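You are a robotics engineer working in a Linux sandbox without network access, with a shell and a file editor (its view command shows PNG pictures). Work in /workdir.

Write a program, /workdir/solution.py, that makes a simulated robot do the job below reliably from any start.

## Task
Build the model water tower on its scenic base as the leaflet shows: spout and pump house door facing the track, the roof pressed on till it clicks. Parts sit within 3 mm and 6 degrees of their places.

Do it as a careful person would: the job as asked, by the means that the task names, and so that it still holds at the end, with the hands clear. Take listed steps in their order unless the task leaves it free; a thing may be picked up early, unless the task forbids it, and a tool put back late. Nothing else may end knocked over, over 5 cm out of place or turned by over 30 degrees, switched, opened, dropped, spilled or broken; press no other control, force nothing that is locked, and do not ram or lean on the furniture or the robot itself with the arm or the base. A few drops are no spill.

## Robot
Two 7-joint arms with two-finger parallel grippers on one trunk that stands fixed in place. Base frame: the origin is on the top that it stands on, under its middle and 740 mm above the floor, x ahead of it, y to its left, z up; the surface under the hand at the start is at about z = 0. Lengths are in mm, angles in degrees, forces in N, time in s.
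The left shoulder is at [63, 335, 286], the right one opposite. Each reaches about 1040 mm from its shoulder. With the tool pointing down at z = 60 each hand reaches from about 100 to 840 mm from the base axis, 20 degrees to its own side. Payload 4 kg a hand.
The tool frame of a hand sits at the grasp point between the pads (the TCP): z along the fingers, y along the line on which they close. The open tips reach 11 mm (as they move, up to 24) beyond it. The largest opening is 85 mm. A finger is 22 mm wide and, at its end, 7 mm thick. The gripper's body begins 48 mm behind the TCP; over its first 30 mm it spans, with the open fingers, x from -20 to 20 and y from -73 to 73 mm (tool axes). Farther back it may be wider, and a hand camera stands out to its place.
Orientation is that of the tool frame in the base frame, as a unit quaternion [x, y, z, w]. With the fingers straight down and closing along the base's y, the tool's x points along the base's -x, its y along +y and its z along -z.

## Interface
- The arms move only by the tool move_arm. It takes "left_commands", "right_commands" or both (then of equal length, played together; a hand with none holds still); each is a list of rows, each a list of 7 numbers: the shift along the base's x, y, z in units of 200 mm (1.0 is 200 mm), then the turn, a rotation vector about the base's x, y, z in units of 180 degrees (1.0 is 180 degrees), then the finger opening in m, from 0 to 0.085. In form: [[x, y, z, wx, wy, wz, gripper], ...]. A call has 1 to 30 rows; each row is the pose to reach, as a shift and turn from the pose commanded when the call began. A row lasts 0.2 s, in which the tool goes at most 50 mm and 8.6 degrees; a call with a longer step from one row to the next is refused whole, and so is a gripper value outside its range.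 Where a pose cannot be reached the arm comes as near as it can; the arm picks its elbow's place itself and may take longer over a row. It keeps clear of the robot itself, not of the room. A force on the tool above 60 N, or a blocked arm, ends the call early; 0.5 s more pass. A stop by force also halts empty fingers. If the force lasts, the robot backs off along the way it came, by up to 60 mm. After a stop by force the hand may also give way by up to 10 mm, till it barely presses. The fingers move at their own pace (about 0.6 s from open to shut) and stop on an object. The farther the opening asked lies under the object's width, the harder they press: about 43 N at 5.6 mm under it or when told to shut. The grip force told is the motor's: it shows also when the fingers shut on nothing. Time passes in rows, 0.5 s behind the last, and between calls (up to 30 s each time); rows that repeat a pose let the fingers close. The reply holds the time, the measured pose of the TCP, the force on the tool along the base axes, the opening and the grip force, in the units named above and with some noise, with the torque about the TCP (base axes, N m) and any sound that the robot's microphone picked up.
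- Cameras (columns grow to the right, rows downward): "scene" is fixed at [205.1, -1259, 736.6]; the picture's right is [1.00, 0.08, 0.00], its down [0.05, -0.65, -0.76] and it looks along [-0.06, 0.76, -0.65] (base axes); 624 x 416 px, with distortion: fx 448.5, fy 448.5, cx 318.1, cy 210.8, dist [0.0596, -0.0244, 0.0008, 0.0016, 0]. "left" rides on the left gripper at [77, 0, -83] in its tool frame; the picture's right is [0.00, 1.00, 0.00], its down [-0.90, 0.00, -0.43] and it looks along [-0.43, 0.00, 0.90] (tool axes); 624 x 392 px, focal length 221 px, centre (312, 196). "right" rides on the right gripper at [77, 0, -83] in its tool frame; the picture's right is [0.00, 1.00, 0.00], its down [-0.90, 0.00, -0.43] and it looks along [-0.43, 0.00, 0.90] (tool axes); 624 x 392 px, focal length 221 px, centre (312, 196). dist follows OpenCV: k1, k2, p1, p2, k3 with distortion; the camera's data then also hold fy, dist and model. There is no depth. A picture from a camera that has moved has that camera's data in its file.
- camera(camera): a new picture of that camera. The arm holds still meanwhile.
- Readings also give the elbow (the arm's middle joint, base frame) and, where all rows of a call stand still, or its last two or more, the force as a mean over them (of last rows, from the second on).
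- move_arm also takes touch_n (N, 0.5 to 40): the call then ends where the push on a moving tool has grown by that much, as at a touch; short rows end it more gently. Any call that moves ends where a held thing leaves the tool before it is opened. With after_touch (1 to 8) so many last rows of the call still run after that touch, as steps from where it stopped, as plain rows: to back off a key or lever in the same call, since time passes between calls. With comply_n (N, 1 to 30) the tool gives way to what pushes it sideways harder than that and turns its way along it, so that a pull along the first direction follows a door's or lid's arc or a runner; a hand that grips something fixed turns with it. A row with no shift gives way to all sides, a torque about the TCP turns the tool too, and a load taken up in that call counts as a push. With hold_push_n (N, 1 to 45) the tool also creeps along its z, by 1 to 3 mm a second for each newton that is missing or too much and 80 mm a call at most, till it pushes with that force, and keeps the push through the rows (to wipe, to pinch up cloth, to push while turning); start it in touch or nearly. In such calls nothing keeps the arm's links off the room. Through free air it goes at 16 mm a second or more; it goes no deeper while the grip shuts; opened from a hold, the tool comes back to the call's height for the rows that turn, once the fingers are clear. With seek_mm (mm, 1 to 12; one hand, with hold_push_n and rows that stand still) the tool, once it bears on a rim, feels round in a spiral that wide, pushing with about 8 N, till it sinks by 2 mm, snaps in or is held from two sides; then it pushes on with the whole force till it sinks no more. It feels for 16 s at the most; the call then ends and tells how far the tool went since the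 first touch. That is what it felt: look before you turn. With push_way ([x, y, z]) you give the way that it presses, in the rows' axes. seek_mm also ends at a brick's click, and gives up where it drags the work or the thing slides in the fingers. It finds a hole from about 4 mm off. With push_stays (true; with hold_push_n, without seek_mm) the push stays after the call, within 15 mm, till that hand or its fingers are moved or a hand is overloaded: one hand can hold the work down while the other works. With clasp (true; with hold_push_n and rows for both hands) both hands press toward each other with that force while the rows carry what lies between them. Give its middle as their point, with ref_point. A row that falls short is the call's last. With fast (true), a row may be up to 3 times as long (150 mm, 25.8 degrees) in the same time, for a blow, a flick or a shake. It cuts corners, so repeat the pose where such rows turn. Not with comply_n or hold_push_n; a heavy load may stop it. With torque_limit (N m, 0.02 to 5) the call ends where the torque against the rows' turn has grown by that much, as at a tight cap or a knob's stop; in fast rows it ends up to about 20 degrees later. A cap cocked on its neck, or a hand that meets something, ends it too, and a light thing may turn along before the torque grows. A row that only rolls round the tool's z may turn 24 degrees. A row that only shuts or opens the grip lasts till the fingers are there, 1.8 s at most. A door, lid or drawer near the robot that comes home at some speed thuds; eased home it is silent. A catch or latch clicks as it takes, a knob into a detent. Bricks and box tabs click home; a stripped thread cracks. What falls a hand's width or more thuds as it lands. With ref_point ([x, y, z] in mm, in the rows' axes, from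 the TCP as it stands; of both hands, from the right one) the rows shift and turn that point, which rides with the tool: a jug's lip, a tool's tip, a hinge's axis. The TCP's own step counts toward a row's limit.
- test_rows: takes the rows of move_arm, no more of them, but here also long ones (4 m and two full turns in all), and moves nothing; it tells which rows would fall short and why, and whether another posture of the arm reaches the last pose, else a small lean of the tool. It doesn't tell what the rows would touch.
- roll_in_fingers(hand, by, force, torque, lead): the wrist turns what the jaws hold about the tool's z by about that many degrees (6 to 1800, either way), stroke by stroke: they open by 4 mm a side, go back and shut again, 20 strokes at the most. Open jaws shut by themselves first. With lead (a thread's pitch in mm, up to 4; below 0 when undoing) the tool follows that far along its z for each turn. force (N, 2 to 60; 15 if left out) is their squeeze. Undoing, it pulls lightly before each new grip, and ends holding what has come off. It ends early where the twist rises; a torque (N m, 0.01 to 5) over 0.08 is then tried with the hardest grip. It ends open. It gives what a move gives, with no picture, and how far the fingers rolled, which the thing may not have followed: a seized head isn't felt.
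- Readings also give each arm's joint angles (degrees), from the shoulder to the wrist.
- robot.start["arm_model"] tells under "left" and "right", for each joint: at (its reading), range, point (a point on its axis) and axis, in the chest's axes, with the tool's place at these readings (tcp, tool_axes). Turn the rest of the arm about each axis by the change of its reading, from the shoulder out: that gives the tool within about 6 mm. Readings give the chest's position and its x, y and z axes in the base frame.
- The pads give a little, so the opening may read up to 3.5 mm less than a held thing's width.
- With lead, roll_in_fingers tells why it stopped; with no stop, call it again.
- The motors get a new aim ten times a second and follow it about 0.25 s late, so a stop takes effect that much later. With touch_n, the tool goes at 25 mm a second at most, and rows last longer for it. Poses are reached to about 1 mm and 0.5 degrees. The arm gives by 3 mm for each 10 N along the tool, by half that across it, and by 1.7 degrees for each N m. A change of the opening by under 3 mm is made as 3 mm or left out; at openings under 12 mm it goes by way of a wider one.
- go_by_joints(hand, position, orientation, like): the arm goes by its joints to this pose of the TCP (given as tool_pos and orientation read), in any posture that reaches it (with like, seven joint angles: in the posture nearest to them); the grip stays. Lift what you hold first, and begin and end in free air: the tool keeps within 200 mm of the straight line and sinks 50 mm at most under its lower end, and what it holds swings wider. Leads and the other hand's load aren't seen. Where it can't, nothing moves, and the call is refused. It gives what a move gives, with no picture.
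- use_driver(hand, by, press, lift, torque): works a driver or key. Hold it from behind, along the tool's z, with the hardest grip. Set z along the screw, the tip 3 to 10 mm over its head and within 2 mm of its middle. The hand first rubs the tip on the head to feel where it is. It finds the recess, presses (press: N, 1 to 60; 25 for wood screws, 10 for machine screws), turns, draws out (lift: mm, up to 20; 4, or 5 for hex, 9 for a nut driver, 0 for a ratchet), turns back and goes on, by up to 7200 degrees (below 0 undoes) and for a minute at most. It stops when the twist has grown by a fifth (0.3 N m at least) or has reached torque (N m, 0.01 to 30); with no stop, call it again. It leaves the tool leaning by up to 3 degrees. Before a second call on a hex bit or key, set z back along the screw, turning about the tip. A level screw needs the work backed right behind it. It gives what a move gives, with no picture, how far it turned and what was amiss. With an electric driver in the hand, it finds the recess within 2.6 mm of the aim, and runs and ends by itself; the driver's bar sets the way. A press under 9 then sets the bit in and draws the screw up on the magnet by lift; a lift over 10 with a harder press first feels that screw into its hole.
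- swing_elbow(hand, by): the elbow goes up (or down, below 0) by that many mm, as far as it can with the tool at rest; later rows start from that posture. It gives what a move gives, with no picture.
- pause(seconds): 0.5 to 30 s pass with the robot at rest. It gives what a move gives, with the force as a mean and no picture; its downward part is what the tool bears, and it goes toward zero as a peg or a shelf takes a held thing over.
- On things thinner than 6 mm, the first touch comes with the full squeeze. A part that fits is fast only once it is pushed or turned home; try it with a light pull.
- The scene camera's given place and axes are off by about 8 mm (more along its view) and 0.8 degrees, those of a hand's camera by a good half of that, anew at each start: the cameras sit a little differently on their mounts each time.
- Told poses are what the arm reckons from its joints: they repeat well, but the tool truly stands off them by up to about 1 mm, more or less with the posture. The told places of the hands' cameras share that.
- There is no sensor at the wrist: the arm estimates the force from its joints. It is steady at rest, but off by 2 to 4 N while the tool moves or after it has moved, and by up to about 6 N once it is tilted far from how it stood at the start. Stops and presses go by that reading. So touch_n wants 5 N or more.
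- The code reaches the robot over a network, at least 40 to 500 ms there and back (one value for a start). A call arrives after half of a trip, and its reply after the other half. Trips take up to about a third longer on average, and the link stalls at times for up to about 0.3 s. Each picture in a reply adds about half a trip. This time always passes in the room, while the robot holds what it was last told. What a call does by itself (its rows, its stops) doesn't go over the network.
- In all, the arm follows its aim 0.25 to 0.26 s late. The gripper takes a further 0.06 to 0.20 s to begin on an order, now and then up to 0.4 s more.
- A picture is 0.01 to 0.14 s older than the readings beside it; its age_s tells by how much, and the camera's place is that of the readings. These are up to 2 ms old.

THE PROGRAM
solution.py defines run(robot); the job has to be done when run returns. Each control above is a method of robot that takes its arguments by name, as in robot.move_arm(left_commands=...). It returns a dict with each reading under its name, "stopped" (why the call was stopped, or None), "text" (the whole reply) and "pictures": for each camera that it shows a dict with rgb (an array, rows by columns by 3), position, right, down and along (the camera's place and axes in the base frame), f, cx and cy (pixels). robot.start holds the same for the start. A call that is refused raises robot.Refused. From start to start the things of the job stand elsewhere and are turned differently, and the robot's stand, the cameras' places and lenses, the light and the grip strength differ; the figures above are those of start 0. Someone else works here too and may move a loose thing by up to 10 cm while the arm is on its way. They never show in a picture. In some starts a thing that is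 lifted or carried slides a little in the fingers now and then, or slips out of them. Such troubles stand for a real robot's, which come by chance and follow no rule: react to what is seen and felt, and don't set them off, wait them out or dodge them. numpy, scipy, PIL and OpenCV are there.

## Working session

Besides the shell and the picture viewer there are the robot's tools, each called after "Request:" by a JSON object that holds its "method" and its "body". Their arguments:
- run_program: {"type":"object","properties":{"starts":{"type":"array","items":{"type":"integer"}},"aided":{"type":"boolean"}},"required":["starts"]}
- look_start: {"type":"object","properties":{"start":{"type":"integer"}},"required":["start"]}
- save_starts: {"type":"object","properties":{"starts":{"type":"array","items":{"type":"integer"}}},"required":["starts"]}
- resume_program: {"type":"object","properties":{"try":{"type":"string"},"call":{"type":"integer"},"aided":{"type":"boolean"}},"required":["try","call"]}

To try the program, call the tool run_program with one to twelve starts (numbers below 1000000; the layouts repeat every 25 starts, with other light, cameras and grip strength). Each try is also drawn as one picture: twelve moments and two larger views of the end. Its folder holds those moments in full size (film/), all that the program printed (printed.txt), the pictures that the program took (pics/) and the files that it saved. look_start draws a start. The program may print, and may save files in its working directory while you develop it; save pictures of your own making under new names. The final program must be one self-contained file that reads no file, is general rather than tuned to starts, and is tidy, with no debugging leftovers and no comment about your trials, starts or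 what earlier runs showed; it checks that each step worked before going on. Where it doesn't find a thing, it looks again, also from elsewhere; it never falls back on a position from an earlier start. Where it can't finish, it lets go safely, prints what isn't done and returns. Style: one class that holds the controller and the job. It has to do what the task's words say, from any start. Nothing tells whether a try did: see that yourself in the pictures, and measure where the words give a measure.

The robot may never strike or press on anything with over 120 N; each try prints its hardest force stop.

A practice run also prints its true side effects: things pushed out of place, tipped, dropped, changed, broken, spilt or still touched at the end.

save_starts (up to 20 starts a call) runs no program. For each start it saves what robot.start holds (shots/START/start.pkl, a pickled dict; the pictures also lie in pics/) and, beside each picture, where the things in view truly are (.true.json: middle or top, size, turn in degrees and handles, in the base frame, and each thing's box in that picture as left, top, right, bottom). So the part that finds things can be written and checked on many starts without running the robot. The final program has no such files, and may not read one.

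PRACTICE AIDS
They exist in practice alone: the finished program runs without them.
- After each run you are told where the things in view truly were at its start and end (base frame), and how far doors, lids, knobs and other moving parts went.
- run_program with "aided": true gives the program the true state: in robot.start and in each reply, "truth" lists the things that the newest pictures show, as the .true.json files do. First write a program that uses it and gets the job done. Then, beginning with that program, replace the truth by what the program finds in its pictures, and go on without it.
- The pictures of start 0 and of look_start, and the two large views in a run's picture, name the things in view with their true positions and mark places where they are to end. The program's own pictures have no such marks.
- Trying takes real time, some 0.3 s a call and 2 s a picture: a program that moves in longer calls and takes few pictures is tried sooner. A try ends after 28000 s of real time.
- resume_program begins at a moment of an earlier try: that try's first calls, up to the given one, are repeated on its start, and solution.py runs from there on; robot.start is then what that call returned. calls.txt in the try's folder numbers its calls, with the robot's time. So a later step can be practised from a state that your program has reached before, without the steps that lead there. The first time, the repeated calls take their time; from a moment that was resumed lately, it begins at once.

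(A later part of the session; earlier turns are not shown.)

Request:
{"method": "run_program", "body": {"starts": [512,513,514,515,516,517,518,519,520,521,522,524]}}

```text
start 512: the program ran to its end; ended at 766 s after 409 calls; force stops 0; side effects: none; picture: runs/035_start512/film.png
truly, at the start (base frame, mm): scenic base middle [240.0, -510.0, 11.0], turned -90.0 degrees; timber bent middle [250.0, -369.0, 34.0], turned -113.0 degrees; timber bent middle [355.0, -417.0, 34.0], turned -61.0 degrees; pipe housing middle [125.0, -382.0, 31.0], turned 120.0 degrees; tower ladder middle [230.0, -632.0, 59.0], turned -67.0 degrees; pump house middle [87.0, -779.0, 26.0], turned 99.0 degrees; tank platform middle [70.0, -556.0, 8.0], turned 117.0 degrees; water tank middle [355.0, -598.0, 25.0], turned 96.0 degrees; water spout middle [344.0, -534.0, 25.0], turned 64.0 degrees; tank roof middle [92.0, -661.0, 16.0], turned -33.0 degrees; track curve middle [352.0, -61.0, 20.0], turned -90.0 degrees; track curve middle [352.0, -125.0, 20.0], turned -90.0 degrees; track curve middle [352.0, -189.0, 20.0], turned -90.0 degrees; helix leaflet middle [619.0, 165.0, 133.0], turned -90.0 degrees; white spacer middle [187.0, -83.0, 19.0], turned -90.0 degrees; white spacer middle [187.0, -131.0, 19.0], turned -90.0 degrees
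truly, at the end (base frame, mm): scenic base middle [240.0, -510.0, 11.0], turned -90.0 degrees; timber bent middle [259.0, -511.0, 48.0], turned 90.0 degrees; timber bent middle [258.0, -465.0, 48.0], turned -90.0 degrees; pipe housing middle [258.0, -488.0, 45.0], turned 91.0 degrees; tower ladder middle [258.0, -438.0, 73.0], turned 90.0 degrees; pump house middle [263.0, -568.0, 40.0], turned -90.0 degrees; tank platform middle [247.0, -488.0, 83.0], turned -90.0 degrees; water tank middle [258.0, -488.0, 109.0], turned -34.0 degrees; water spout middle [211.0, -487.0, 109.0], turned -90.0 degrees; tank roof middle [258.0, -488.0, 144.0], turned -62.0 degrees
The water tower is built.

start 513: the program ran to its end; ended at 752 s after 407 calls; force stops 0; side effects: none; picture: runs/035_start513/film.png
truly, at the start (base frame, mm): scenic base middle [215.0, 404.0, 11.0], turned -41.0 degrees; timber bent middle [340.0, 460.0, 34.0], turned -127.0 degrees; timber bent middle [427.0, 411.0, 34.0], turned -145.0 degrees; pipe housing middle [464.0, 480.0, 31.0], turned 33.0 degrees; tower ladder middle [220.0, 243.0, 59.0], turned -134.0 degrees; pump house middle [95.0, 504.0, 26.0], turned 168.0 degrees; tank platform middle [308.0, 628.0, 8.0], turned -180.0 degrees; water tank middle [306.0, 232.0, 25.0], turned -16.0 degrees; water spout middle [457.0, 332.0, 25.0], turned -35.0 degrees; tank roof middle [214.0, 162.0, 16.0], turned 20.0 degrees; water tower leaflet middle [508.0, 135.0, 133.0], turned -130.0 degrees; thumb nut middle [468.0, 624.0, 7.0], turned 45.0 degrees; track curve middle [611.0, 537.0, 20.0], turned -135.0 degrees; white spacer middle [501.0, 660.0, 19.0], turned -135.0 degrees; track curve middle [656.0, 582.0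, 20.0], turned -135.0 degrees; white spacer middle [535.0, 694.0, 19.0], turned -135.0 degrees
truly, at the end (base frame, mm): scenic base middle [215.0, 404.0, 11.0], turned -41.0 degrees; timber bent middle [228.0, 417.0, 48.0], turned 139.0 degrees; timber bent middle [193.0, 447.0, 48.0], turned -41.0 degrees; pipe housing middle [210.0, 432.0, 45.0], turned 49.0 degrees; tower ladder middle [173.0, 465.0, 73.0], turned -40.0 degrees; pump house middle [273.0, 383.0, 40.0], turned -41.0 degrees; tank platform middle [203.0, 424.0, 83.0], turned -41.0 degrees; water tank middle [211.0, 433.0, 109.0], turned 62.0 degrees; water spout middle [180.0, 397.0, 109.0], turned -41.0 degrees; tank roof middle [211.0, 433.0, 144.0], turned 83.0 degrees
The water tower is built.

start 514: the program ran to its end; ended at 1158 s after 510 calls; force stops 0; side effects: none; picture: runs/035_start514/film.png
truly, at the start (base frame, mm): scenic base middle [243.0, -57.0, 11.0], turned -83.0 degrees; timber bent middle [364.0, 13.0, 34.0], turned -51.0 degrees; timber bent middle [355.0, 78.0, 34.0], turned -97.0 degrees; pipe housing middle [138.0, 244.0, 31.0], turned -141.0 degrees; tower ladder middle [226.0, -213.0, 59.0], turned -68.0 degrees; pump house middle [125.0, -183.0, 26.0], turned -36.0 degrees; tank platform middle [106.0, -48.0, 8.0], turned 13.0 degrees; water tank middle [368.0, -136.0, 25.0], turned 69.0 degrees; water spout middle [244.0, -345.0, 25.0], turned 60.0 degrees; tank roof middle [170.0, -305.0, 16.0], turned -59.0 degrees; water tower leaflet middle [531.0, -22.0, 133.0], turned -86.0 degrees; track curve middle [352.0, 311.0, 20.0], turned -90.0 degrees; track curve middle [352.0, 375.0, 20.0], turned -90.0 degrees
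truly, at the end (base frame, mm): scenic base middle [243.0, -57.0, 11.0], turned -83.0 degrees; timber bent middle [261.0, -56.0, 48.0], turned 97.0 degrees; timber bent middle [255.0, -10.0, 48.0], turned -83.0 degrees; pipe housing middle [258.0, -33.0, 45.0], turned -173.0 degrees; tower ladder middle [252.0, 17.0, 73.0], turned -82.0 degrees; pump house middle [272.0, -111.0, 40.0], turned -83.0 degrees; tank platform middle [247.0, -34.0, 83.0], turned -83.0 degrees; water tank middle [258.0, -33.0, 109.0], turned 83.0 degrees; water spout middle [212.0, -39.0, 109.0], turned -83.0 degrees; tank roof middle [258.0, -33.0, 144.0], turned -141.0 degrees
Setback: the bent slipped out of the fingers.
Setback: the tank slipped out of the fingers.
The water tower is built.

start 515: the program ran to its end; ended at 731 s after 395 calls; force stops 0; side effects: none; picture: runs/035_start515/film.png
truly, at the start (base frame, mm): scenic base middle [221.0, 448.0, 11.0], turned 119.0 degrees; timber bent middle [433.0, 532.0, 34.0], turned -148.0 degrees; timber bent middle [438.0, 582.0, 34.0], turned -127.0 degrees; pipe housing middle [470.0, 466.0, 31.0], turned -16.0 degrees; tower ladder middle [148.0, 301.0, 59.0], turned -112.0 degrees; pump house middle [91.0, 521.0, 26.0], turned 48.0 degrees; tank platform middle [420.0, 363.0, 8.0], turned 114.0 degrees; water tank middle [194.0, 261.0, 25.0], turned 41.0 degrees; water spout middle [313.0, 571.0, 25.0], turned 93.0 degrees; tank roof middle [185.0, 133.0, 16.0], turned 127.0 degrees; thumb nut middle [468.0, 624.0, 7.0], turned 45.0 degrees; track curve middle [611.0, 537.0, 20.0], turned -135.0 degrees; white spacer middle [501.0, 660.0, 19.0], turned -135.0 degrees; water tower leaflet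 middle [557.0, 198.0, 133.0], turned -132.0 degrees; track curve middle [656.0, 582.0, 20.0], turned -135.0 degrees; white spacer middle [535.0, 694.0, 19.0], turned -135.0 degrees
truly, at the end (base frame, mm): scenic base middle [221.0, 448.0, 11.0], turned 119.0 degrees; timber bent middle [204.0, 440.0, 48.0], turned -61.0 degrees; timber bent middle [227.0, 400.0, 48.0], turned 119.0 degrees; pipe housing middle [215.0, 420.0, 45.0], turned -151.0 degrees; tower ladder middle [240.0, 376.0, 73.0], turned -61.0 degrees; pump house middle [174.0, 488.0, 40.0], turned 119.0 degrees; tank platform middle [226.0, 425.0, 83.0], turned 119.0 degrees; water tank middle [216.0, 420.0, 109.0], turned 86.0 degrees; water spout middle [257.0, 443.0, 109.0], turned 119.0 degrees; tank roof middle [216.0, 420.0, 144.0], turned 164.0 degrees
The water tower is built.

start 516: the program ran to its end; ended at 1030 s after 490 calls; force stops 0; side effects: none; picture: runs/035_start516/film.png
truly, at the start (base frame, mm): scenic base middle [280.0, -527.0, 11.0], turned -98.0 degrees; timber bent middle [241.0, -377.0, 34.0], turned -78.0 degrees; timber bent middle [281.0, -277.0, 34.0], turned -80.0 degrees; pipe housing middle [394.0, -352.0, 31.0], turned 45.0 degrees; tower ladder middle [282.0, -700.0, 59.0], turned -84.0 degrees; pump house middle [131.0, -568.0, 26.0], turned 136.0 degrees; tank platform middle [169.0, -315.0, 8.0], turned -87.0 degrees; water tank middle [48.0, -623.0, 25.0], turned 137.0 degrees; water spout middle [155.0, -402.0, 25.0], turned -73.0 degrees; tank roof middle [307.0, -785.0, 16.0], turned 51.0 degrees; track curve middle [352.0, -61.0, 20.0], turned -90.0 degrees; track curve middle [352.0, -125.0, 20.0], turned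 -90.0 degrees; track curve middle [352.0, -189.0, 20.0], turned -90.0 degrees; helix leaflet middle [619.0, 165.0, 133.0], turned -90.0 degrees; white spacer middle [187.0, -131.0, 19.0], turned -90.0 degrees; white spacer middle [187.0, -179.0, 19.0], turned -90.0 degrees
truly, at the end (base frame, mm): scenic base middle [280.0, -527.0, 11.0], turned -98.0 degrees; timber bent middle [298.0, -530.0, 48.0], turned -98.0 degrees; timber bent middle [305.0, -485.0, 48.0], turned 82.0 degrees; pipe housing middle [301.0, -508.0, 45.0], turned -98.0 degrees; tower ladder middle [309.0, -458.0, 73.0], turned -98.0 degrees; pump house middle [294.0, -587.0, 40.0], turned -98.0 degrees; tank platform middle [291.0, -506.0, 83.0], turned -98.0 degrees; water tank middle [302.0, -507.0, 109.0], turned -143.0 degrees; water spout middle [256.0, -501.0, 109.0], turned -98.0 degrees; tank roof middle [302.0, -507.0, 144.0], turned -79.0 degrees
Setback: the bent slipped out of the fingers.
Setback: the ladder slipped out of the fingers.
The water tower is built.

start 517: the program ran to its end; ended at 878 s after 438 calls; force stops 0; side effects: none; picture: runs/035_start517/film.png
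truly, at the start (base frame, mm): scenic base middle [182.0, -552.0, 11.0], turned 11.0 degrees; timber bent middle [326.0, -363.0, 34.0], turned -97.0 degrees; timber bent middle [302.0, -434.0, 34.0], turned -71.0 degrees; pipe housing middle [325.0, -526.0, 31.0], turned -63.0 degrees; tower ladder middle [284.0, -656.0, 59.0], turned -106.0 degrees; pump house middle [119.0, -746.0, 26.0], turned 128.0 degrees; tank platform middle [212.0, -325.0, 8.0], turned -122.0 degrees; water tank middle [341.0, -635.0, 25.0], turned 94.0 degrees; water spout middle [402.0, -520.0, 25.0], turned -125.0 degrees; tank roof middle [350.0, -773.0, 16.0], turned -83.0 degrees; helix leaflet middle [619.0, 165.0, 133.0], turned -90.0 degrees; track curve middle [352.0, -61.0, 20.0], turned -90.0 degrees; track curve middle [352.0, -125.0, 20.0], turned -90.0 degrees; track curve middle [352.0, -189.0, 20.0], turned -90.0 degrees
truly, at the end (base frame, mm): scenic base middle [182.0, -552.0, 11.0], turned 11.0 degrees; timber bent middle [179.0, -534.0, 48.0], turned 11.0 degrees; timber bent middle [135.0, -543.0, 48.0], turned 11.0 degrees; pipe housing middle [157.0, -538.0, 45.0], turned 12.0 degrees; tower ladder middle [108.0, -549.0, 73.0], turned 12.0 degrees; pump house middle [235.0, -519.0, 40.0], turned 11.0 degrees; tank platform middle [160.0, -549.0, 83.0], turned 12.0 degrees; water tank middle [158.0, -539.0, 109.0], turned 132.0 degrees; water spout middle [167.0, -584.0, 109.0], turned 12.0 degrees; tank roof middle [158.0, -539.0, 144.0], turned 51.0 degrees
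The water tower is built.

start 518: the program ran to its end; ended at 816 s after 446 calls; force stops 0; side effects: none; picture: runs/035_start518/film.png
truly, at the start (base frame, mm): scenic base middle [332.0, -416.0, 11.0], turned -98.0 degrees; timber bent middle [328.0, -246.0, 34.0], turned -81.0 degrees; timber bent middle [324.0, -192.0, 34.0], turned -60.0 degrees; pipe housing middle [384.0, -253.0, 31.0], turned 44.0 degrees; tower ladder middle [182.0, -603.0, 59.0], turned -114.0 degrees; pump house middle [203.0, -449.0, 26.0], turned -134.0 degrees; tank platform middle [106.0, -115.0, 8.0], turned -171.0 degrees; water tank middle [376.0, -580.0, 25.0], turned 37.0 degrees; water spout middle [186.0, -544.0, 25.0], turned -143.0 degrees; tank roof middle [230.0, -240.0, 16.0], turned 66.0 degrees; water tower leaflet middle [563.0, -481.0, 133.0], turned -94.0 degrees; track curve middle [352.0, -25.0, 20.0], turned -90.0 degrees; track curve middle [352.0, -89.0, 20.0], turned -90.0 degrees; track curve middle [352.0, 39.0, 20.0], turned -90.0 degrees; white spacer middle [187.0, -31.0, 19.0], turned -90.0 degrees; white spacer middle [187.0, -79.0, 19.0], turned -90.0 degrees
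truly, at the end (base frame, mm): scenic base middle [332.0, -416.0, 11.0], turned -98.0 degrees; timber bent middle [350.0, -420.0, 48.0], turned -98.0 degrees; timber bent middle [356.0, -375.0, 48.0], turned -99.0 degrees; pipe housing middle [354.0, -398.0, 45.0], turned 82.0 degrees; tower ladder middle [361.0, -348.0, 73.0], turned -98.0 degrees; pump house middle [346.0, -477.0, 40.0], turned -99.0 degrees; tank platform middle [342.0, -395.0, 83.0], turned -99.0 degrees; water tank middle [353.0, -397.0, 109.0], turned 153.0 degrees; water spout middle [306.0, -390.0, 109.0], turned -99.0 degrees; tank roof middle [353.0, -397.0, 144.0], turned 61.0 degrees
The water tower is built.

start 519: the program ran to its end; ended at 1583 s after 762 calls; force stops 0; side effects: none; picture: runs/035_start519/film.png
truly, at the start (base frame, mm): scenic base middle [316.0, 333.0, 11.0], turned 124.0 degrees; timber bent middle [399.0, 503.0, 34.0], turned -149.0 degrees; timber bent middle [488.0, 407.0, 34.0], turned -106.0 degrees; pipe housing middle [478.0, 498.0, 31.0], turned -122.0 degrees; tower ladder middle [140.0, 256.0, 59.0], turned -110.0 degrees; pump house middle [227.0, 452.0, 26.0], turned 179.0 degrees; tank platform middle [225.0, 582.0, 8.0], turned -173.0 degrees; water spout middle [286.0, 519.0, 25.0], turned 122.0 degrees; tank roof middle [120.0, 112.0, 16.0], turned -166.0 degrees; water tower leaflet middle [517.0, 167.0, 133.0], turned -123.0 degrees; thumb nut middle [468.0, 624.0, 7.0], turned 45.0 degrees; white spacer middle [501.0, 660.0, 19.0], turned -135.0 degrees; track curve middle [611.0, 537.0, 20.0], turned -135.0 degrees; white spacer middle [535.0, 694.0, 19.0], turned -135.0 degrees; track curve middle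 [656.0, 582.0, 20.0], turned -135.0 degrees; white spacer middle [569.0, 728.0, 19.0], turned -135.0 degrees
truly, at the end (base frame, mm): scenic base middle [316.0, 333.0, 11.0], turned 124.0 degrees; timber bent middle [300.0, 324.0, 48.0], turned -56.0 degrees; timber bent middle [326.0, 286.0, 48.0], turned 124.0 degrees; pipe housing middle [313.0, 305.0, 45.0], turned -146.0 degrees; tower ladder middle [341.0, 264.0, 73.0], turned -55.0 degrees; pump house middle [265.0, 369.0, 40.0], turned 124.0 degrees; tank platform middle [323.0, 311.0, 83.0], turned 124.0 degrees; water tank middle [313.0, 305.0, 109.0], turned -157.0 degrees; water spout middle [353.0, 332.0, 109.0], turned 125.0 degrees; tank roof middle [313.0, 305.0, 144.0], turned -86.0 degrees
Setback: the bent slipped out of the fingers.
Setback: the pipe housing slipped out of the fingers.
Setback: the bent is not in its seat.
Setback: the bent slipped out of the fingers.
Setback: the hand was held up on its way.
Setback: the ladder slipped out of the fingers.
The water tower is built.

start 520: the program ran to its end; ended at 907 s after 438 calls; force stops 0; side effects: none; picture: runs/035_start520/film.png
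truly, at the start (base frame, mm): scenic base middle [319.0, 402.0, 11.0], turned 46.0 degrees; timber bent middle [425.0, 527.0, 34.0], turned -154.0 degrees; timber bent middle [509.0, 518.0, 34.0], turned -115.0 degrees; pipe housing middle [254.0, 579.0, 31.0], turned 71.0 degrees; tower ladder middle [129.0, 253.0, 59.0], turned -165.0 degrees; pump house middle [92.0, 434.0, 26.0], turned 90.0 degrees; tank platform middle [181.0, 476.0, 8.0], turned -59.0 degrees; water tank middle [360.0, 588.0, 25.0], turned -170.0 degrees; water spout middle [487.0, 380.0, 25.0], turned 11.0 degrees; tank roof middle [287.0, 185.0, 16.0], turned 169.0 degrees; water tower leaflet middle [500.0, 159.0, 133.0], turned -130.0 degrees; thumb nut middle [468.0, 624.0, 7.0], turned 45.0 degrees; white spacer middle [501.0, 660.0, 19.0], turned -135.0 degrees; white spacer middle [535.0, 694.0, 19.0], turned -135.0 degrees; white spacer middle [569.0, 728.0, 19.0], turned -135.0 degrees
truly, at the end (base frame, mm): scenic base middle [319.0, 402.0, 11.0], turned 46.0 degrees; timber bent middle [307.0, 416.0, 48.0], turned 46.0 degrees; timber bent middle [275.0, 382.0, 48.0], turned -134.0 degrees; pipe housing middle [291.0, 399.0, 45.0], turned 46.0 degrees; tower ladder middle [257.0, 363.0, 73.0], turned -134.0 degrees; pump house middle [343.0, 459.0, 40.0], turned 46.0 degrees; tank platform middle [298.0, 392.0, 83.0], turned 46.0 degrees; water tank middle [290.0, 399.0, 109.0], turned -49.0 degrees; water spout middle [325.0, 367.0, 109.0], turned 47.0 degrees; tank roof middle [290.0, 399.0, 144.0], turned 2.0 degrees
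Setback: the bent slipped out of the fingers.
The water tower is built.

start 521: the program ran to its end; ended at 796 s after 412 calls; force stops 0; side effects: none; picture: runs/035_start521/film.png
truly, at the start (base frame, mm): scenic base middle [247.0, 431.0, 11.0], turned -60.0 degrees; timber bent middle [477.0, 429.0, 34.0], turned -154.0 degrees; timber bent middle [533.0, 439.0, 34.0], turned -107.0 degrees; pipe housing middle [288.0, 654.0, 31.0], turned 95.0 degrees; tower ladder middle [216.0, 282.0, 59.0], turned -162.0 degrees; pump house middle [317.0, 238.0, 26.0], turned -85.0 degrees; tank platform middle [395.0, 524.0, 8.0], turned -166.0 degrees; water tank middle [237.0, 179.0, 25.0], turned -43.0 degrees; water spout middle [195.0, 243.0, 25.0], turned 30.0 degrees; tank roof middle [422.0, 373.0, 16.0], turned 75.0 degrees; water tower leaflet middle [528.0, 151.0, 133.0], turned -139.0 degrees; thumb nut middle [468.0, 624.0, 7.0], turned 45.0 degrees; white spacer middle [501.0, 660.0, 19.0], turned -135.0 degrees; track curve middle [611.0, 537.0, 20.0], turned -135.0 degrees; white spacer middle [535.0, 694.0, 19.0], turned -135.0 degrees; track curve middle [656.0, 582.0, 20.0], turned -135.0 degrees
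truly, at the end (base frame, mm): scenic base middle [247.0, 431.0, 11.0], turned -60.0 degrees; timber bent middle [241.0, 478.0, 48.0], turned -60.0 degrees; timber bent middle [264.0, 439.0, 48.0], turned -60.0 degrees; pipe housing middle [252.0, 458.0, 45.0], turned -150.0 degrees; tower ladder middle [226.0, 502.0, 73.0], turned -59.0 degrees; pump house middle [296.0, 392.0, 40.0], turned -60.0 degrees; tank platform middle [243.0, 453.0, 83.0], turned -60.0 degrees; water tank middle [253.0, 459.0, 109.0], turned 21.0 degrees; water spout middle [212.0, 434.0, 109.0], turned -60.0 degrees; tank roof middle [253.0, 459.0, 144.0], turned -12.0 degrees
The water tower is built.

start 522: the program ran to its end; ended at 994 s after 478 calls; force stops 0; side effects: none; picture: runs/035_start522/film.png
truly, at the start (base frame, mm): scenic base middle [243.0, 9.0, 11.0], turned -93.0 degrees; timber bent middle [367.0, 99.0, 34.0], turned -85.0 degrees; timber bent middle [185.0, 143.0, 34.0], turned -102.0 degrees; pipe housing middle [240.0, 243.0, 31.0], turned 85.0 degrees; tower ladder middle [81.0, -103.0, 59.0], turned -115.0 degrees; pump house middle [377.0, -99.0, 26.0], turned -62.0 degrees; tank platform middle [280.0, -141.0, 8.0], turned -79.0 degrees; water tank middle [100.0, 103.0, 25.0], turned -157.0 degrees; water spout middle [233.0, -291.0, 25.0], turned 67.0 degrees; tank roof middle [329.0, -264.0, 16.0], turned 80.0 degrees; water tower leaflet middle [547.0, -107.0, 133.0], turned -81.0 degrees
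truly, at the end (base frame, mm): scenic base middle [243.0, 9.0, 11.0], turned -93.0 degrees; timber bent middle [263.0, 53.0, 48.0], turned 87.0 degrees; timber bent middle [261.0, 7.0, 48.0], turned -93.0 degrees; pipe housing middle [262.0, 29.0, 45.0], turned -3.0 degrees; tower ladder middle [265.0, 80.0, 73.0], turned -93.0 degrees; pump house middle [262.0, -51.0, 40.0], turned -93.0 degrees; tank platform middle [251.0, 30.0, 83.0], turned -93.0 degrees; water tank middle [262.0, 29.0, 109.0], turned -92.0 degrees; water spout middle [214.0, 32.0, 109.0], turned -93.0 degrees; tank roof middle [262.0, 29.0, 144.0], turned 1.0 degrees
Setback: the pipe housing slipped out of the fingers.
Setback: the platform slipped out of the fingers.
The water tower is built.

start 524: the program ran to its end; ended at 939 s after 451 calls; force stops 0; side effects: none; picture: runs/035_start524/film.png
truly, at the start (base frame, mm): scenic base middle [229.0, -447.0, 11.0], turned -87.0 degrees; timber bent middle [383.0, -287.0, 34.0], turned -70.0 degrees; timber bent middle [348.0, -240.0, 34.0], turned -107.0 degrees; pipe housing middle [403.0, -365.0, 31.0], turned -99.0 degrees; tower ladder middle [146.0, -615.0, 59.0], turned -110.0 degrees; pump house middle [60.0, -452.0, 26.0], turned -69.0 degrees; tank platform middle [198.0, -268.0, 8.0], turned 53.0 degrees; water tank middle [314.0, -606.0, 25.0], turned 164.0 degrees; water spout middle [337.0, -417.0, 25.0], turned -50.0 degrees; tank roof middle [172.0, -675.0, 16.0], turned -168.0 degrees; track curve middle [352.0, -89.0, 20.0], turned -90.0 degrees; track curve middle [352.0, -25.0, 20.0], turned -90.0 degrees; track curve middle [352.0, 39.0, 20.0], turned -90.0 degrees; water tower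 leaflet middle [554.0, -428.0, 133.0], turned -86.0 degrees
truly, at the end (base frame, mm): scenic base middle [229.0, -447.0, 11.0], turned -87.0 degrees; timber bent middle [245.0, -401.0, 48.0], turned 93.0 degrees; timber bent middle [247.0, -446.0, 48.0], turned 93.0 degrees; pipe housing middle [246.0, -423.0, 45.0], turned 93.0 degrees; tower ladder middle [243.0, -374.0, 73.0], turned 93.0 degrees; pump house middle [254.0, -503.0, 40.0], turned -87.0 degrees; tank platform middle [235.0, -424.0, 83.0], turned -87.0 degrees; water tank middle [246.0, -423.0, 109.0], turned 173.0 degrees; water spout middle [199.0, -426.0, 109.0], turned -87.0 degrees; tank roof middle [246.0, -423.0, 144.0], turned -127.0 degrees
The water tower is built.
```

```bash
cd /workdir && cat > tmp/chk.py <<'EOF'
import numpy as np
# base, bent, bent, housing, ladder, house, platform, tank, spout, roof: x y z yaw
E={512:"240 -510 11 -90;259 -511 48 90;258 -465 48 -90;258 -488 45 91;258 -438 73 90;263 -568 40 -90;247 -488 83 -90;258 -488 109 -34;211 -487 109 -90;258 -488 144 -62",
513:"215 404 11 -41;228 417 48 139;193 447 48 -41;210 432 45 49;173 465 73 -40;273 383 40 -41;203 424 83 -41;211 433 109 62;180 397 109 -41;211 433 144 83",
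514:"243 -57 11 -83;261 -56 48 97;255 -10 48 -83;258 -33 45 -173;252 17 73 -82;272 -111 40 -83;247 -34 83 -83;258 -33 109 83;212 -39 109 -83;258 -33 144 -141",
515:"221 448 11 119;204 440 48 -61;227 400 48 119;215 420 45 -151;240 376 73 -61;174 488 40 119;226 425 83 119;216 420 109 86;257 443 109 119;216 420 144 164",
516:"280 -527 11 -98;298 -530 48 -98;305 -485 48 82;301 -508 45 -98;309 -458 73 -98;294 -587 40 -98;291 -506 83 -98;302 -507 109 -143;256 -501 109 -98;302 -507 144 -79",
517:"182 -552 11 11;179 -534 48 11;135 -543 48 11;157 -538 45 12;108 -549 73 12;235 -519 40 11;160 -549 83 12;158 -539 109 132;167 -584 109 12;158 -539 144 51",
518:"332 -416 11 -98;350 -420 48 -98;356 -375 48 -99;354 -398 45 82;361 -348 73 -98;346 -477 40 -99;342 -395 83 -99;353 -397 109 153;306 -390 109 -99;353 -397 144 61",
519:"316 333 11 124;300 324 48 -56;326 286 48 124;313 305 45 -146;341 264 73 -55;265 369 40 124;323 311 83 124;313 305 109 -157;353 332 109 125;313 305 144 -86",
520:"319 402 11 46;307 416 48 46;275 382 48 -134;291 399 45 46;257 363 73 -134;343 459 40 46;298 392 83 46;290 399 109 -49;325 367 109 47;290 399 144 2",
521:"247 431 11 -60;241 478 48 -60;264 439 48 -60;252 458 45 -150;226 502 73 -59;296 392 40 -60;243 453 83 -60;253 459 109 21;212 434 109 -60;253 459 144 -12",
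522:"243 9 11 -93;263 53 48 87;261 7 48 -93;262 29 45 -3;265 80 73 -93;262 -51 40 -93;251 30 83 -93;262 29 109 -92;214 32 109 -93;262 29 144 1",
524:"229 -447 11 -87;245 -401 48 93;247 -446 48 93;246 -423 45 93;243 -374 73 93;254 -503 40 -87;235 -424 83 -87;246 -423 109 173;199 -426 109 -87;246 -423 144 -127"}
G=[((-45,18,48),180),((1,18,48),180),((-22,18,45),90),((-72,18,73),180),((58,22,40),360),((-22,7,83),360),((-22,18,109),0),((-22,-29,109),360),((-22,18,144),0)]
for s,t in E.items():
    A=np.array([r.split() for r in t.split(';')],float); a=np.radians(A[0,3]); R=np.array([[np.cos(a),-np.sin(a)],[np.sin(a),np.cos(a)]])
    P=np.c_[(A[1:,:2]-A[0,:2])@R,A[1:,2],A[1:,3]-A[0,3]]
    if P[0,0]>P[1,0]: P[[0,1]]=P[[1,0]]
    d=[np.linalg.norm(p[:3]-g) for p,(g,_) in zip(P,G)]; y=[abs((p[3]+q/2)%q-q/2) for p,(_,q) in zip(P,G) if q]
    print(s,'worst mm %.1f'%max(d),'worst deg %.0f'%max(y))
EOF
python3 tmp/chk.py
```

```text
512 worst mm 1.0 worst deg 1
513 worst mm 1.3 worst deg 1
514 worst mm 0.9 worst deg 1
515 worst mm 0.9 worst deg 0
516 worst mm 1.7 worst deg 0
517 worst mm 1.3 worst deg 1
518 worst mm 1.7 worst deg 1
519 worst mm 1.2 worst deg 1
520 worst mm 1.2 worst deg 1
521 worst mm 1.9 worst deg 1
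522 worst mm 1.3 worst deg 0
524 worst mm 1.1 worst deg 0
```

View /workdir/runs/035_start519/film.png

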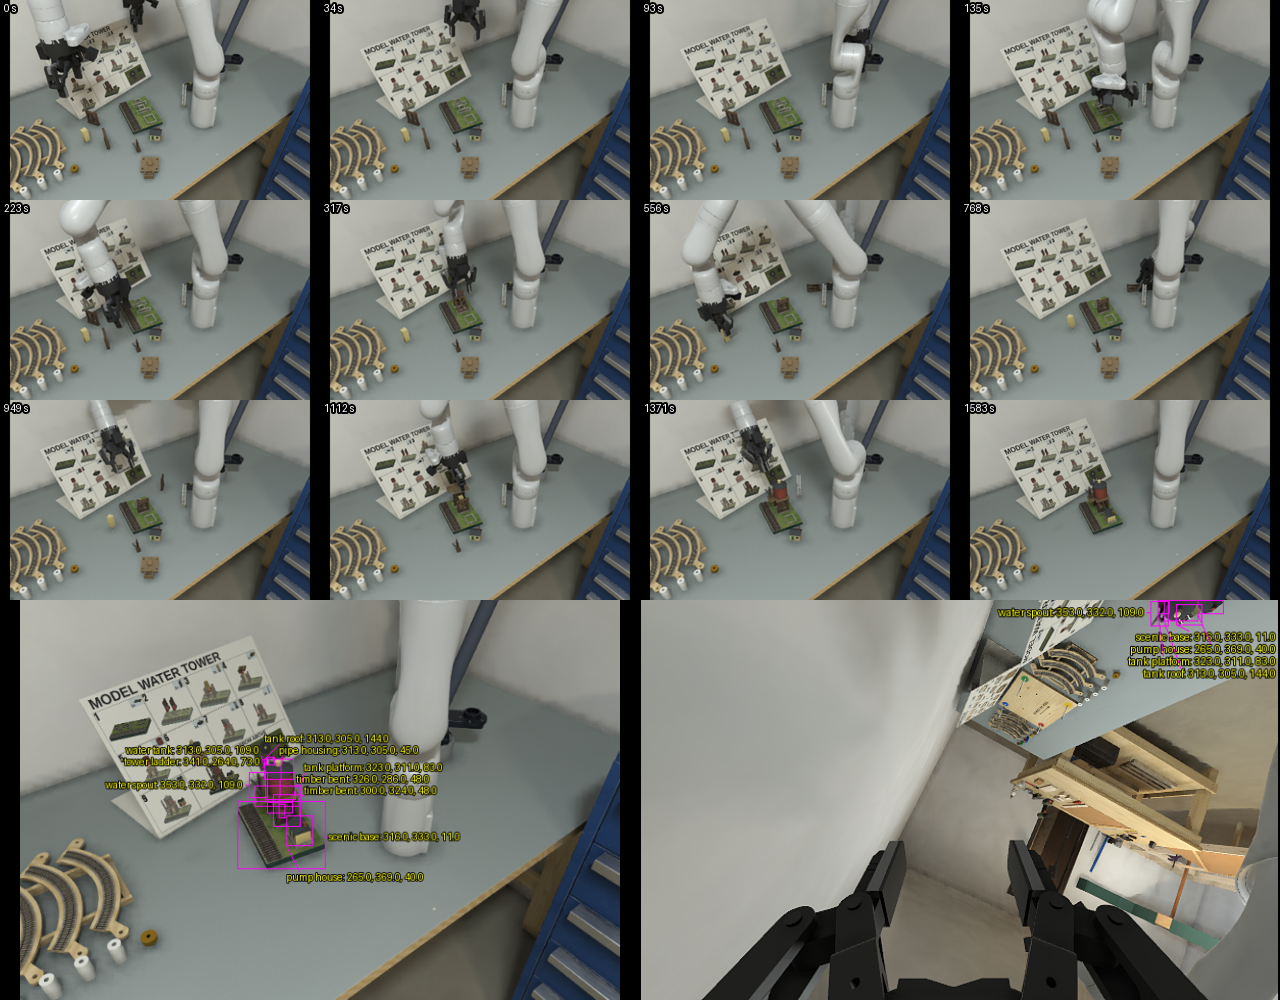

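```bash
cd /workdir && cat tmp/s.py; cat runs/035_start519/printed.txt; grep camera runs/035_start519/calls.txt | awk '$2>200 && $2<700 {printf "%s:%d ", $1, $2}'; echo; ls runs/035_start519/pics | grep png | sed -n '40,110p' | tr '\n' ' '; ls runs/035_start519/film
```

```text
import sys,cv2,numpy as np,glob
run=sys.argv[1]; idx=eval(sys.argv[2]); n=int(sys.argv[3]) if len(sys.argv)>3 else 3
x0,y0,x1,y1,sc=eval(sys.argv[4]) if len(sys.argv)>4 else (100,20,524,340,1)
ims=[]
for i in idx:
    im=cv2.imread(glob.glob(f'/workdir/runs/{run}/pics/{i:03d}_*.png')[0])[y0:y1,x0:x1]; im=cv2.resize(im,None,fx=sc,fy=sc,interpolation=cv2.INTER_CUBIC); im=(255*(im/255.)**.75).astype('u1')
    cv2.putText(im,str(i),(4,16),0,.6,(0,255,255),2); ims.append(im)
while len(ims)%n: ims.append(ims[0]*0)
cv2.imwrite('/workdir/tmp/a.png',np.vstack([np.hstack(ims[k:k+n]) for k in range(0,len(ims),n)]))
Setback: the bent slipped out of the fingers.
Setback: the pipe housing slipped out of the fingers.
Setback: the bent is not in its seat.
Setback: the bent slipped out of the fingers.
Setback: the hand was held up on its way.
Setback: the ladder slipped out of the fingers.
The water tower is built.
92:202 94:206 96:210 98:214 100:218 102:222 104:226 106:229 109:237 112:241 115:244 118:248 124:261 126:265 128:268 137:280 139:282 141:284 149:292 151:296 155:301 157:305 159:308 166:319 168:323 171:329 173:344 175:348 177:354 179:357 181:389 183:391 185:393 187:395 192:407 194:411 196:413 202:425 210:448 212:451 214:457 216:472 218:478 220:481 222:485 225:495 227:500 229:502 236:513 238:515 240:517 247:524 255:533 257:537 261:548 263:553 265:555 274:572 276:575 278:581 280:587 282:593 284:596 286:600 288:606 290:609 292:611 294:613 296:616 298:618 300:620 302:621 304:623 306:628 309:635 311:650 313:653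 315:656 317:661 319:669 321:672 323:674 325:676 335:693 
129_left.png 131_left.png 133_left.png 137_left.png 140_left.png 143_left.png 147_left.png 153_left.png 156_left.png 158_left.png 168_left.png 170_left.png 172_left.png 180_left.png 183_left.png 187_left.png 189_left.png 191_left.png 199_left.png 201_left.png 204_left.png 207_left.png 209_left.png 211_left.png 213_left.png 216_left.png 218_left.png 220_left.png 222_left.png 227_left.png 230_left.png 232_left.png 238_left.png 247_left.png 249_left.png 251_left.png 254_left.png 256_left.png 258_left.png 260_left.png 263_left.png 266_left.png 268_left.png 275_left.png 277_left.png 279_left.png 286_left.png 295_left.png 297_left.png 301_left.png 303_left.png 306_left.png 315_left.png 317_left.png 319_left.png 322_left.png 324_left.png 326_left.png 328_left.png 330_left.png 332_left.png 334_left.png 336_left.png 338_left.png 340_left.png 343_left.png 345_left.png 347_left.png 349_left.png 352_left.png 354_left.png 00_0s.png
01_34s.png
02_93s.png
03_135s.png
04_223s.png
05_317s.png
06_556s.png
07_768s.png
08_949s.png
09_1112s.png
10_1371s.png
11_1583s.png
```

```bash
cd /workdir && python3 - <<'EOF'
import glob
P=sorted(int(f.split('/')[-1][:3]) for f in glob.glob('runs/035_start519/pics/*.png') if not f.split('/')[-1].startswith('000') )
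C=[l.split() for l in open('runs/035_start519/calls.txt') if 'camera' in l]
print(len(P),len(C))
print([(p,c[1]) for p,c in zip(P,C) if 230<float(c[1])<560])
EOF
python3 tmp/s.py 035_start519 "[168,172,183,187,189,191,199,201,204,207,209,211,213,216,218,220]" 4 "(72,0,552,360,.66)"
```

```text
236 236
[(137, '237.0'), (140, '241.0'), (143, '244.5'), (147, '248.5'), (153, '261.1'), (156, '265.9'), (158, '268.3'), (168, '280.1'), (170, '282.1'), (172, '284.0'), (180, '292.7'), (183, '296.8'), (187, '301.0'), (189, '305.8'), (191, '308.1'), (199, '319.9'), (201, '323.1'), (204, '329.1'), (207, '344.7'), (209, '348.4'), (211, '354.2'), (213, '357.5'), (216, '389.9'), (218, '391.9'), (220, '393.9'), (222, '395.9'), (227, '407.3'), (230, '411.3'), (232, '413.6'), (238, '425.1'), (247, '448.4'), (249, '451.6'), (251, '457.0'), (254, '472.7'), (256, '478.2'), (258, '481.7'), (260, '485.0'), (263, '495.5'), (266, '500.3'), (268, '502.5'), (275, '513.6'), (277, '515.2'), (279, '517.1'), (286, '524.1'), (295, '533.4'), (297, '537.1'), (301, '548.8'), (303, '553.6'), (306, '555.8')]
```

View /workdir/tmp/a.png

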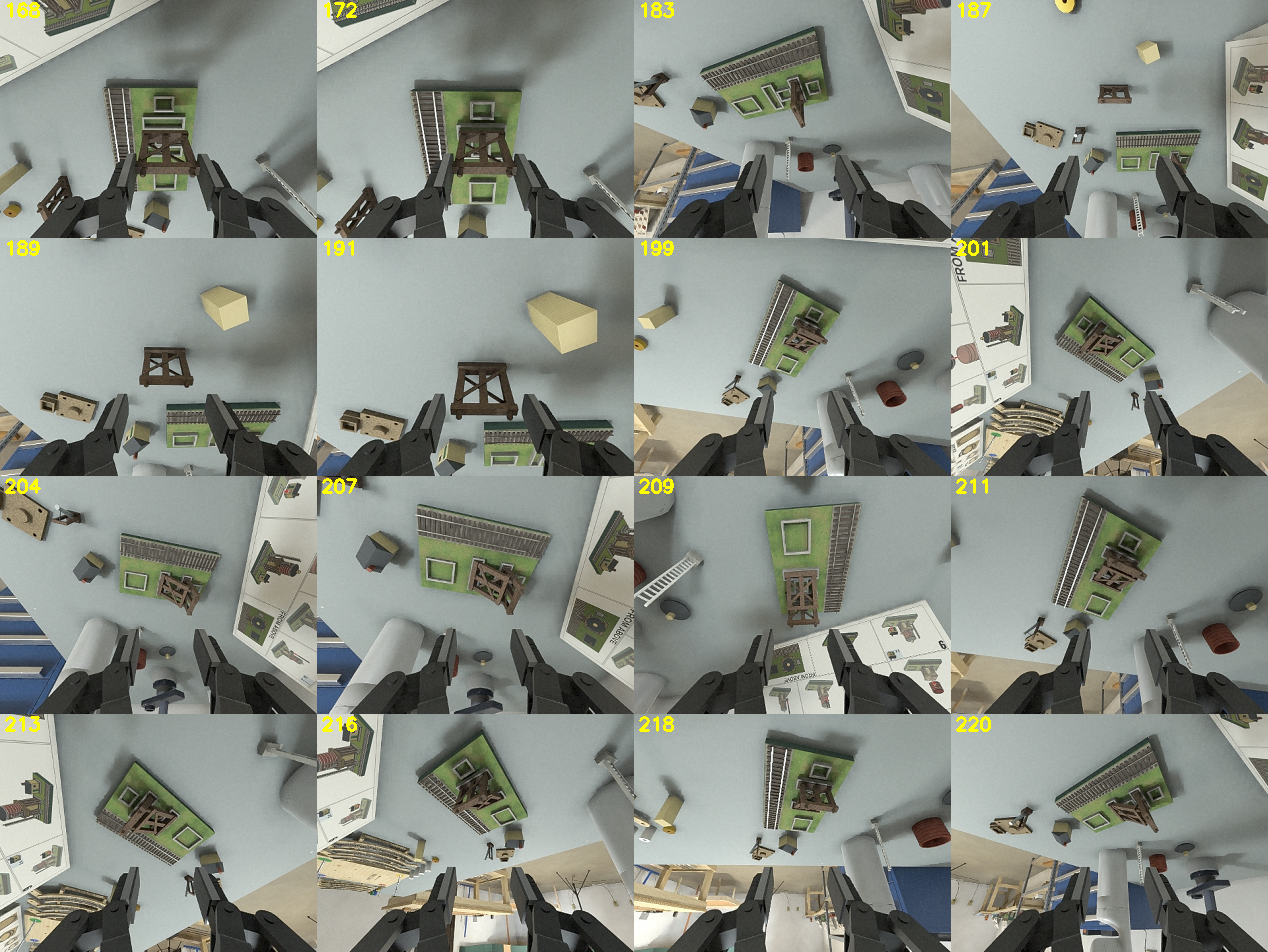

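```bash
cd /workdir && python3 tmp/s.py 035_start519 "[227,230,232,238,247,249,256,258,263,266,268,275,279,286,295,297]" 4 "(72,0,552,360,.66)"
```

```text
(no output)
```

View /workdir/tmp/a.png

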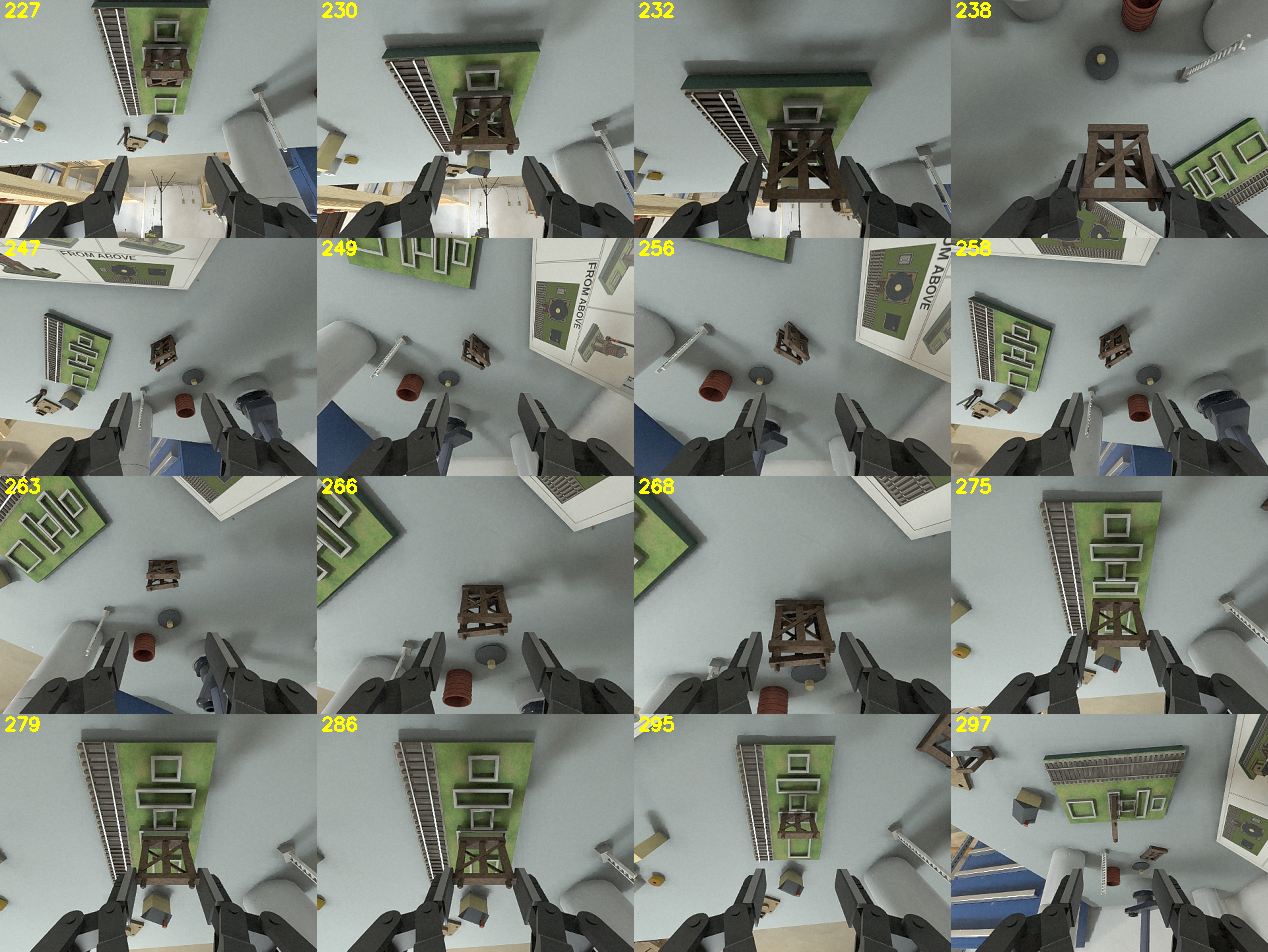

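```bash
cd /workdir && python3 - <<'EOF'
import glob
P=sorted(int(f.split('/')[-1][:3]) for f in glob.glob('runs/035_start519/pics/*.png') if not f.split('/')[-1].startswith('000') )
L=[l.split() for l in open('runs/035_start519/calls.txt')]
it=iter(P); out=[]
for c in L:
    p=next(it) if c[3].startswith('camera') else None
    if 690<float(c[1])<1060: out.append(f'[{p}@{float(c[1]):.0f}]' if p else c[3][0])
print(''.join(out))
EOF
grep -i -v "move_arm$\|camera\|go_by_joints$" runs/035_start519/calls.txt | head
```

```text
gg[380@694]ggg[384@710]gg[387@714]ggg[392@728]g[394@731]ggg[398@746]mgg[402@761]m[404@765]m[407@768]mmmmg[413@776]gg[416@784]g[418@788]g[420@804]g[423@808]g[425@812]g[427@816]g[429@822]gg[432@834]gg[435@838]g[437@841]mggm[442@849]m[445@854]m[447@856]mmmmmgggg[457@880]mmmmmg[464@894]g[467@900]g[469@904]g[471@919]g[473@923]g[475@927]g[477@931]g[479@938]gg[483@949]gg[486@953]g[488@956]mggg[493@974]m[495@978]m[497@981]mmmmmm[504@997]m[506@998]m[509@1000]mmmmmm[516@1008]gg[519@1014]ggggggmgg[529@1037]m[531@1042]m[533@1044]mmmmm
```

```bash
cd /workdir && python3 tmp/s.py 035_start519 "[394,402,404,407,413,420,442,445,447,457,464,471]" 4 "(72,0,552,360,.66)"; awk '$2>766 && $2<895' runs/035_start519/calls.txt | awk '{printf "%s:%s ", $2, substr($4,1,1)}'
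```

```text
767.6:m 767.6:c 769.5:m 770.6:m 772.2:m 774.0:m 776.2:g 776.2:c 780.4:g 784.4:g 784.4:c 788.3:g 788.4:c 804.0:g 804.1:c 808.0:g 808.1:c 811.8:g 811.8:c 815.6:g 815.7:c 822.3:g 822.4:c 828.1:g 833.7:g 833.8:c 836.0:g 837.9:g 838.0:c 840.9:g 841.0:c 844.4:m 846.1:g 848.4:g 849.2:m 849.2:c 853.8:m 853.8:c 856.0:m 856.1:c 857.1:m 858.7:m 859.9:m 863.2:m 868.2:m 871.5:g 874.1:g 876.6:g 879.4:g 879.5:c 885.3:m 887.2:m 888.1:m 889.9:m 891.5:m 894.2:g 894.3:c 
```

View /workdir/tmp/a.png

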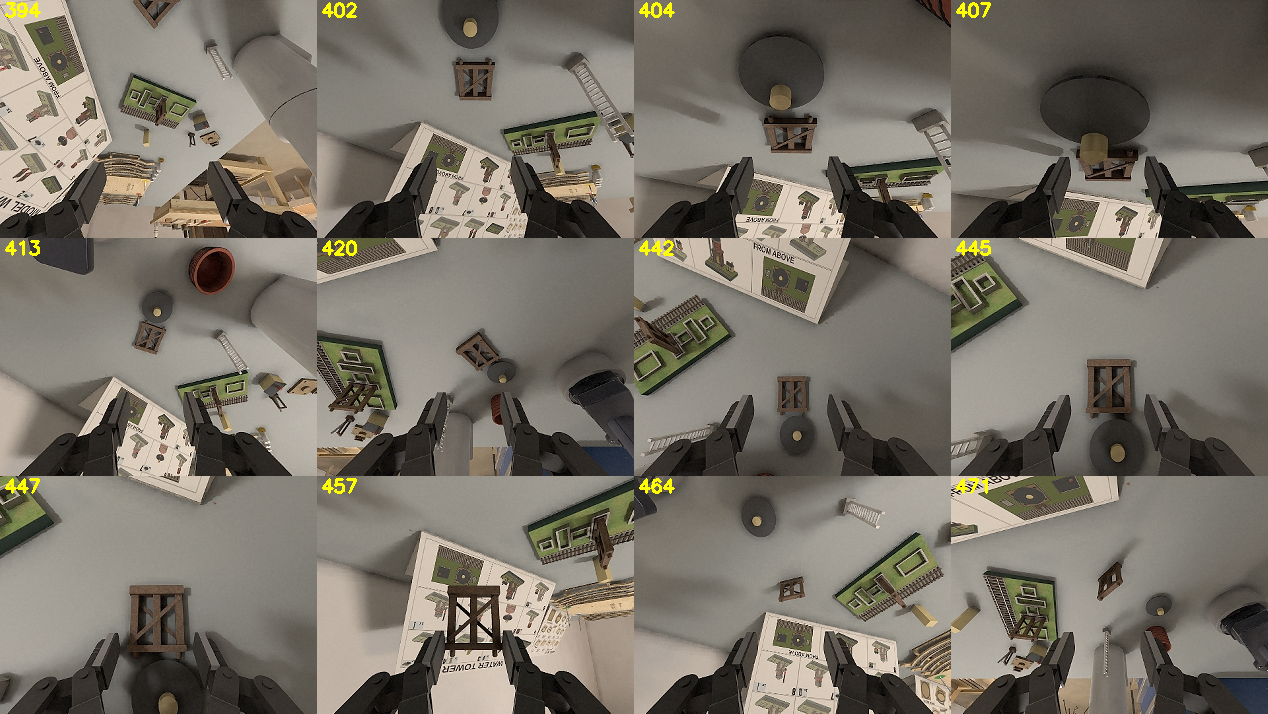

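```bash
cd /workdir && awk '$2>858 && $2<872' runs/035_start519/calls.txt; cat > solution.py <<'EOF'
def run(robot):
    print(robot.start.get('stopped')); print(robot.start['text'][:1100])
EOF
```

```text
400 858.7 s move_arm
401 859.9 s move_arm
402 863.2 s move_arm
403 868.2 s move_arm
404 871.5 s go_by_joints
```

Request:
{"method": "resume_program", "body": {"try": "035_start519", "call": 403}}

```text
start 519: the program ran to its end; ended at 868 s after 0 calls; force stops 0; side effects: wt bent1 is still touched; picture: runs/036_start519/film.png
truly, at the start (base frame, mm): scenic base middle [316.0, 333.0, 11.0], turned 124.0 degrees; timber bent middle [399.0, 503.0, 34.0], turned -149.0 degrees; timber bent middle [488.0, 407.0, 34.0], turned -106.0 degrees; pipe housing middle [478.0, 498.0, 31.0], turned -122.0 degrees; tower ladder middle [140.0, 256.0, 59.0], turned -110.0 degrees; pump house middle [227.0, 452.0, 26.0], turned 179.0 degrees; tank platform middle [225.0, 582.0, 8.0], turned -173.0 degrees; water spout middle [286.0, 519.0, 25.0], turned 122.0 degrees; tank roof middle [120.0, 112.0, 16.0], turned -166.0 degrees; water tower leaflet middle [517.0, 167.0, 133.0], turned -123.0 degrees; thumb nut middle [468.0, 624.0, 7.0], turned 45.0 degrees; white spacer middle [501.0, 660.0, 19.0], turned -135.0 degrees; track curve middle [611.0, 537.0, 20.0], turned -135.0 degrees; white spacer middle [535.0, 694.0, 19.0], turned -135.0 degrees; track curve middle [656.0, 582.0, 20.0], turned -135.0 degrees; white spacer middle [569.0, 728.0, 19.0], turned -135.0 degrees
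truly, at the end (base frame, mm): scenic base middle [316.0, 333.0, 11.0], turned 124.0 degrees; timber bent middle [300.0, 324.0, 48.0], turned -56.0 degrees; timber bent middle [220.0, 184.0, 209.0], turned 121.0 degrees; pipe housing middle [408.0, 417.0, 31.0], turned -19.0 degrees; tower ladder middle [140.0, 256.0, 59.0], turned -110.0 degrees; pump house middle [227.0, 452.0, 26.0], turned 179.0 degrees; tank platform middle [225.0, 582.0, 8.0], turned -173.0 degrees; water tank middle [40.0, 173.0, 25.0], turned 44.0 degrees; water spout middle [286.0, 519.0, 25.0], turned 122.0 degrees; tank roof middle [119.0, 112.0, 16.0], turned -166.0 degrees; water tower leaflet middle [517.0, 167.0, 133.0], turned -123.0 degrees
stopped in row 21 (right hand): the arm was blocked (upper arm on something outside); the commanded pose is now the measured one
time: 868.2
left_tool_pos: [393.9, 332.8, 859.5]
left_orientation: [0.866, 0.0, 0.499, -0.002]
left_wrist_force: [-1.3, 0.1, -3.1]
left_moment: [0.14, -0.5, -0.21]
left_finger_gap: 13.6
left_finger_force: 0.0
left_joint angles: [-0.6, 0.5, 1.9, 10.9, -2.0, 108.7, 0.7]
left_elbow: [64.1, 335.1, 707.4]
right_tool_pos: [228.7, 166.5, 241.2]
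right_orientation: [0.799, -0.446, -0.344, -0.209]
right_wrist_force: [1.2, -1.5, -5.3]
right_moment: [0.54, 0.27, -0.01]
right_finger_gap: 52.1
right_finger_force: 21.4
right_joint angles: [17.4, 32.3, -42.1, 106.8, -41.2, 35.3, -77.9]
right_elbow: [272.9, -270.0, 644.0]
right joints allow a turn about the tool's z of: [110.0, -350.0]
the right upper arm leant on something, up to 69 N
chest position: [-0.1, 0.1, 285.8]
chest axes: [[1.0, 0.0, 0.0], [0.0, 1.0, -0.0001], [0.0, 0.0001, 1.0]]
hardest press of base, trunk or arm so far: 63 N
stops so far: 1
stopped in row 21 (right hand): the arm was blocked (upper arm on something outside); the commanded pose is now the measured one
```

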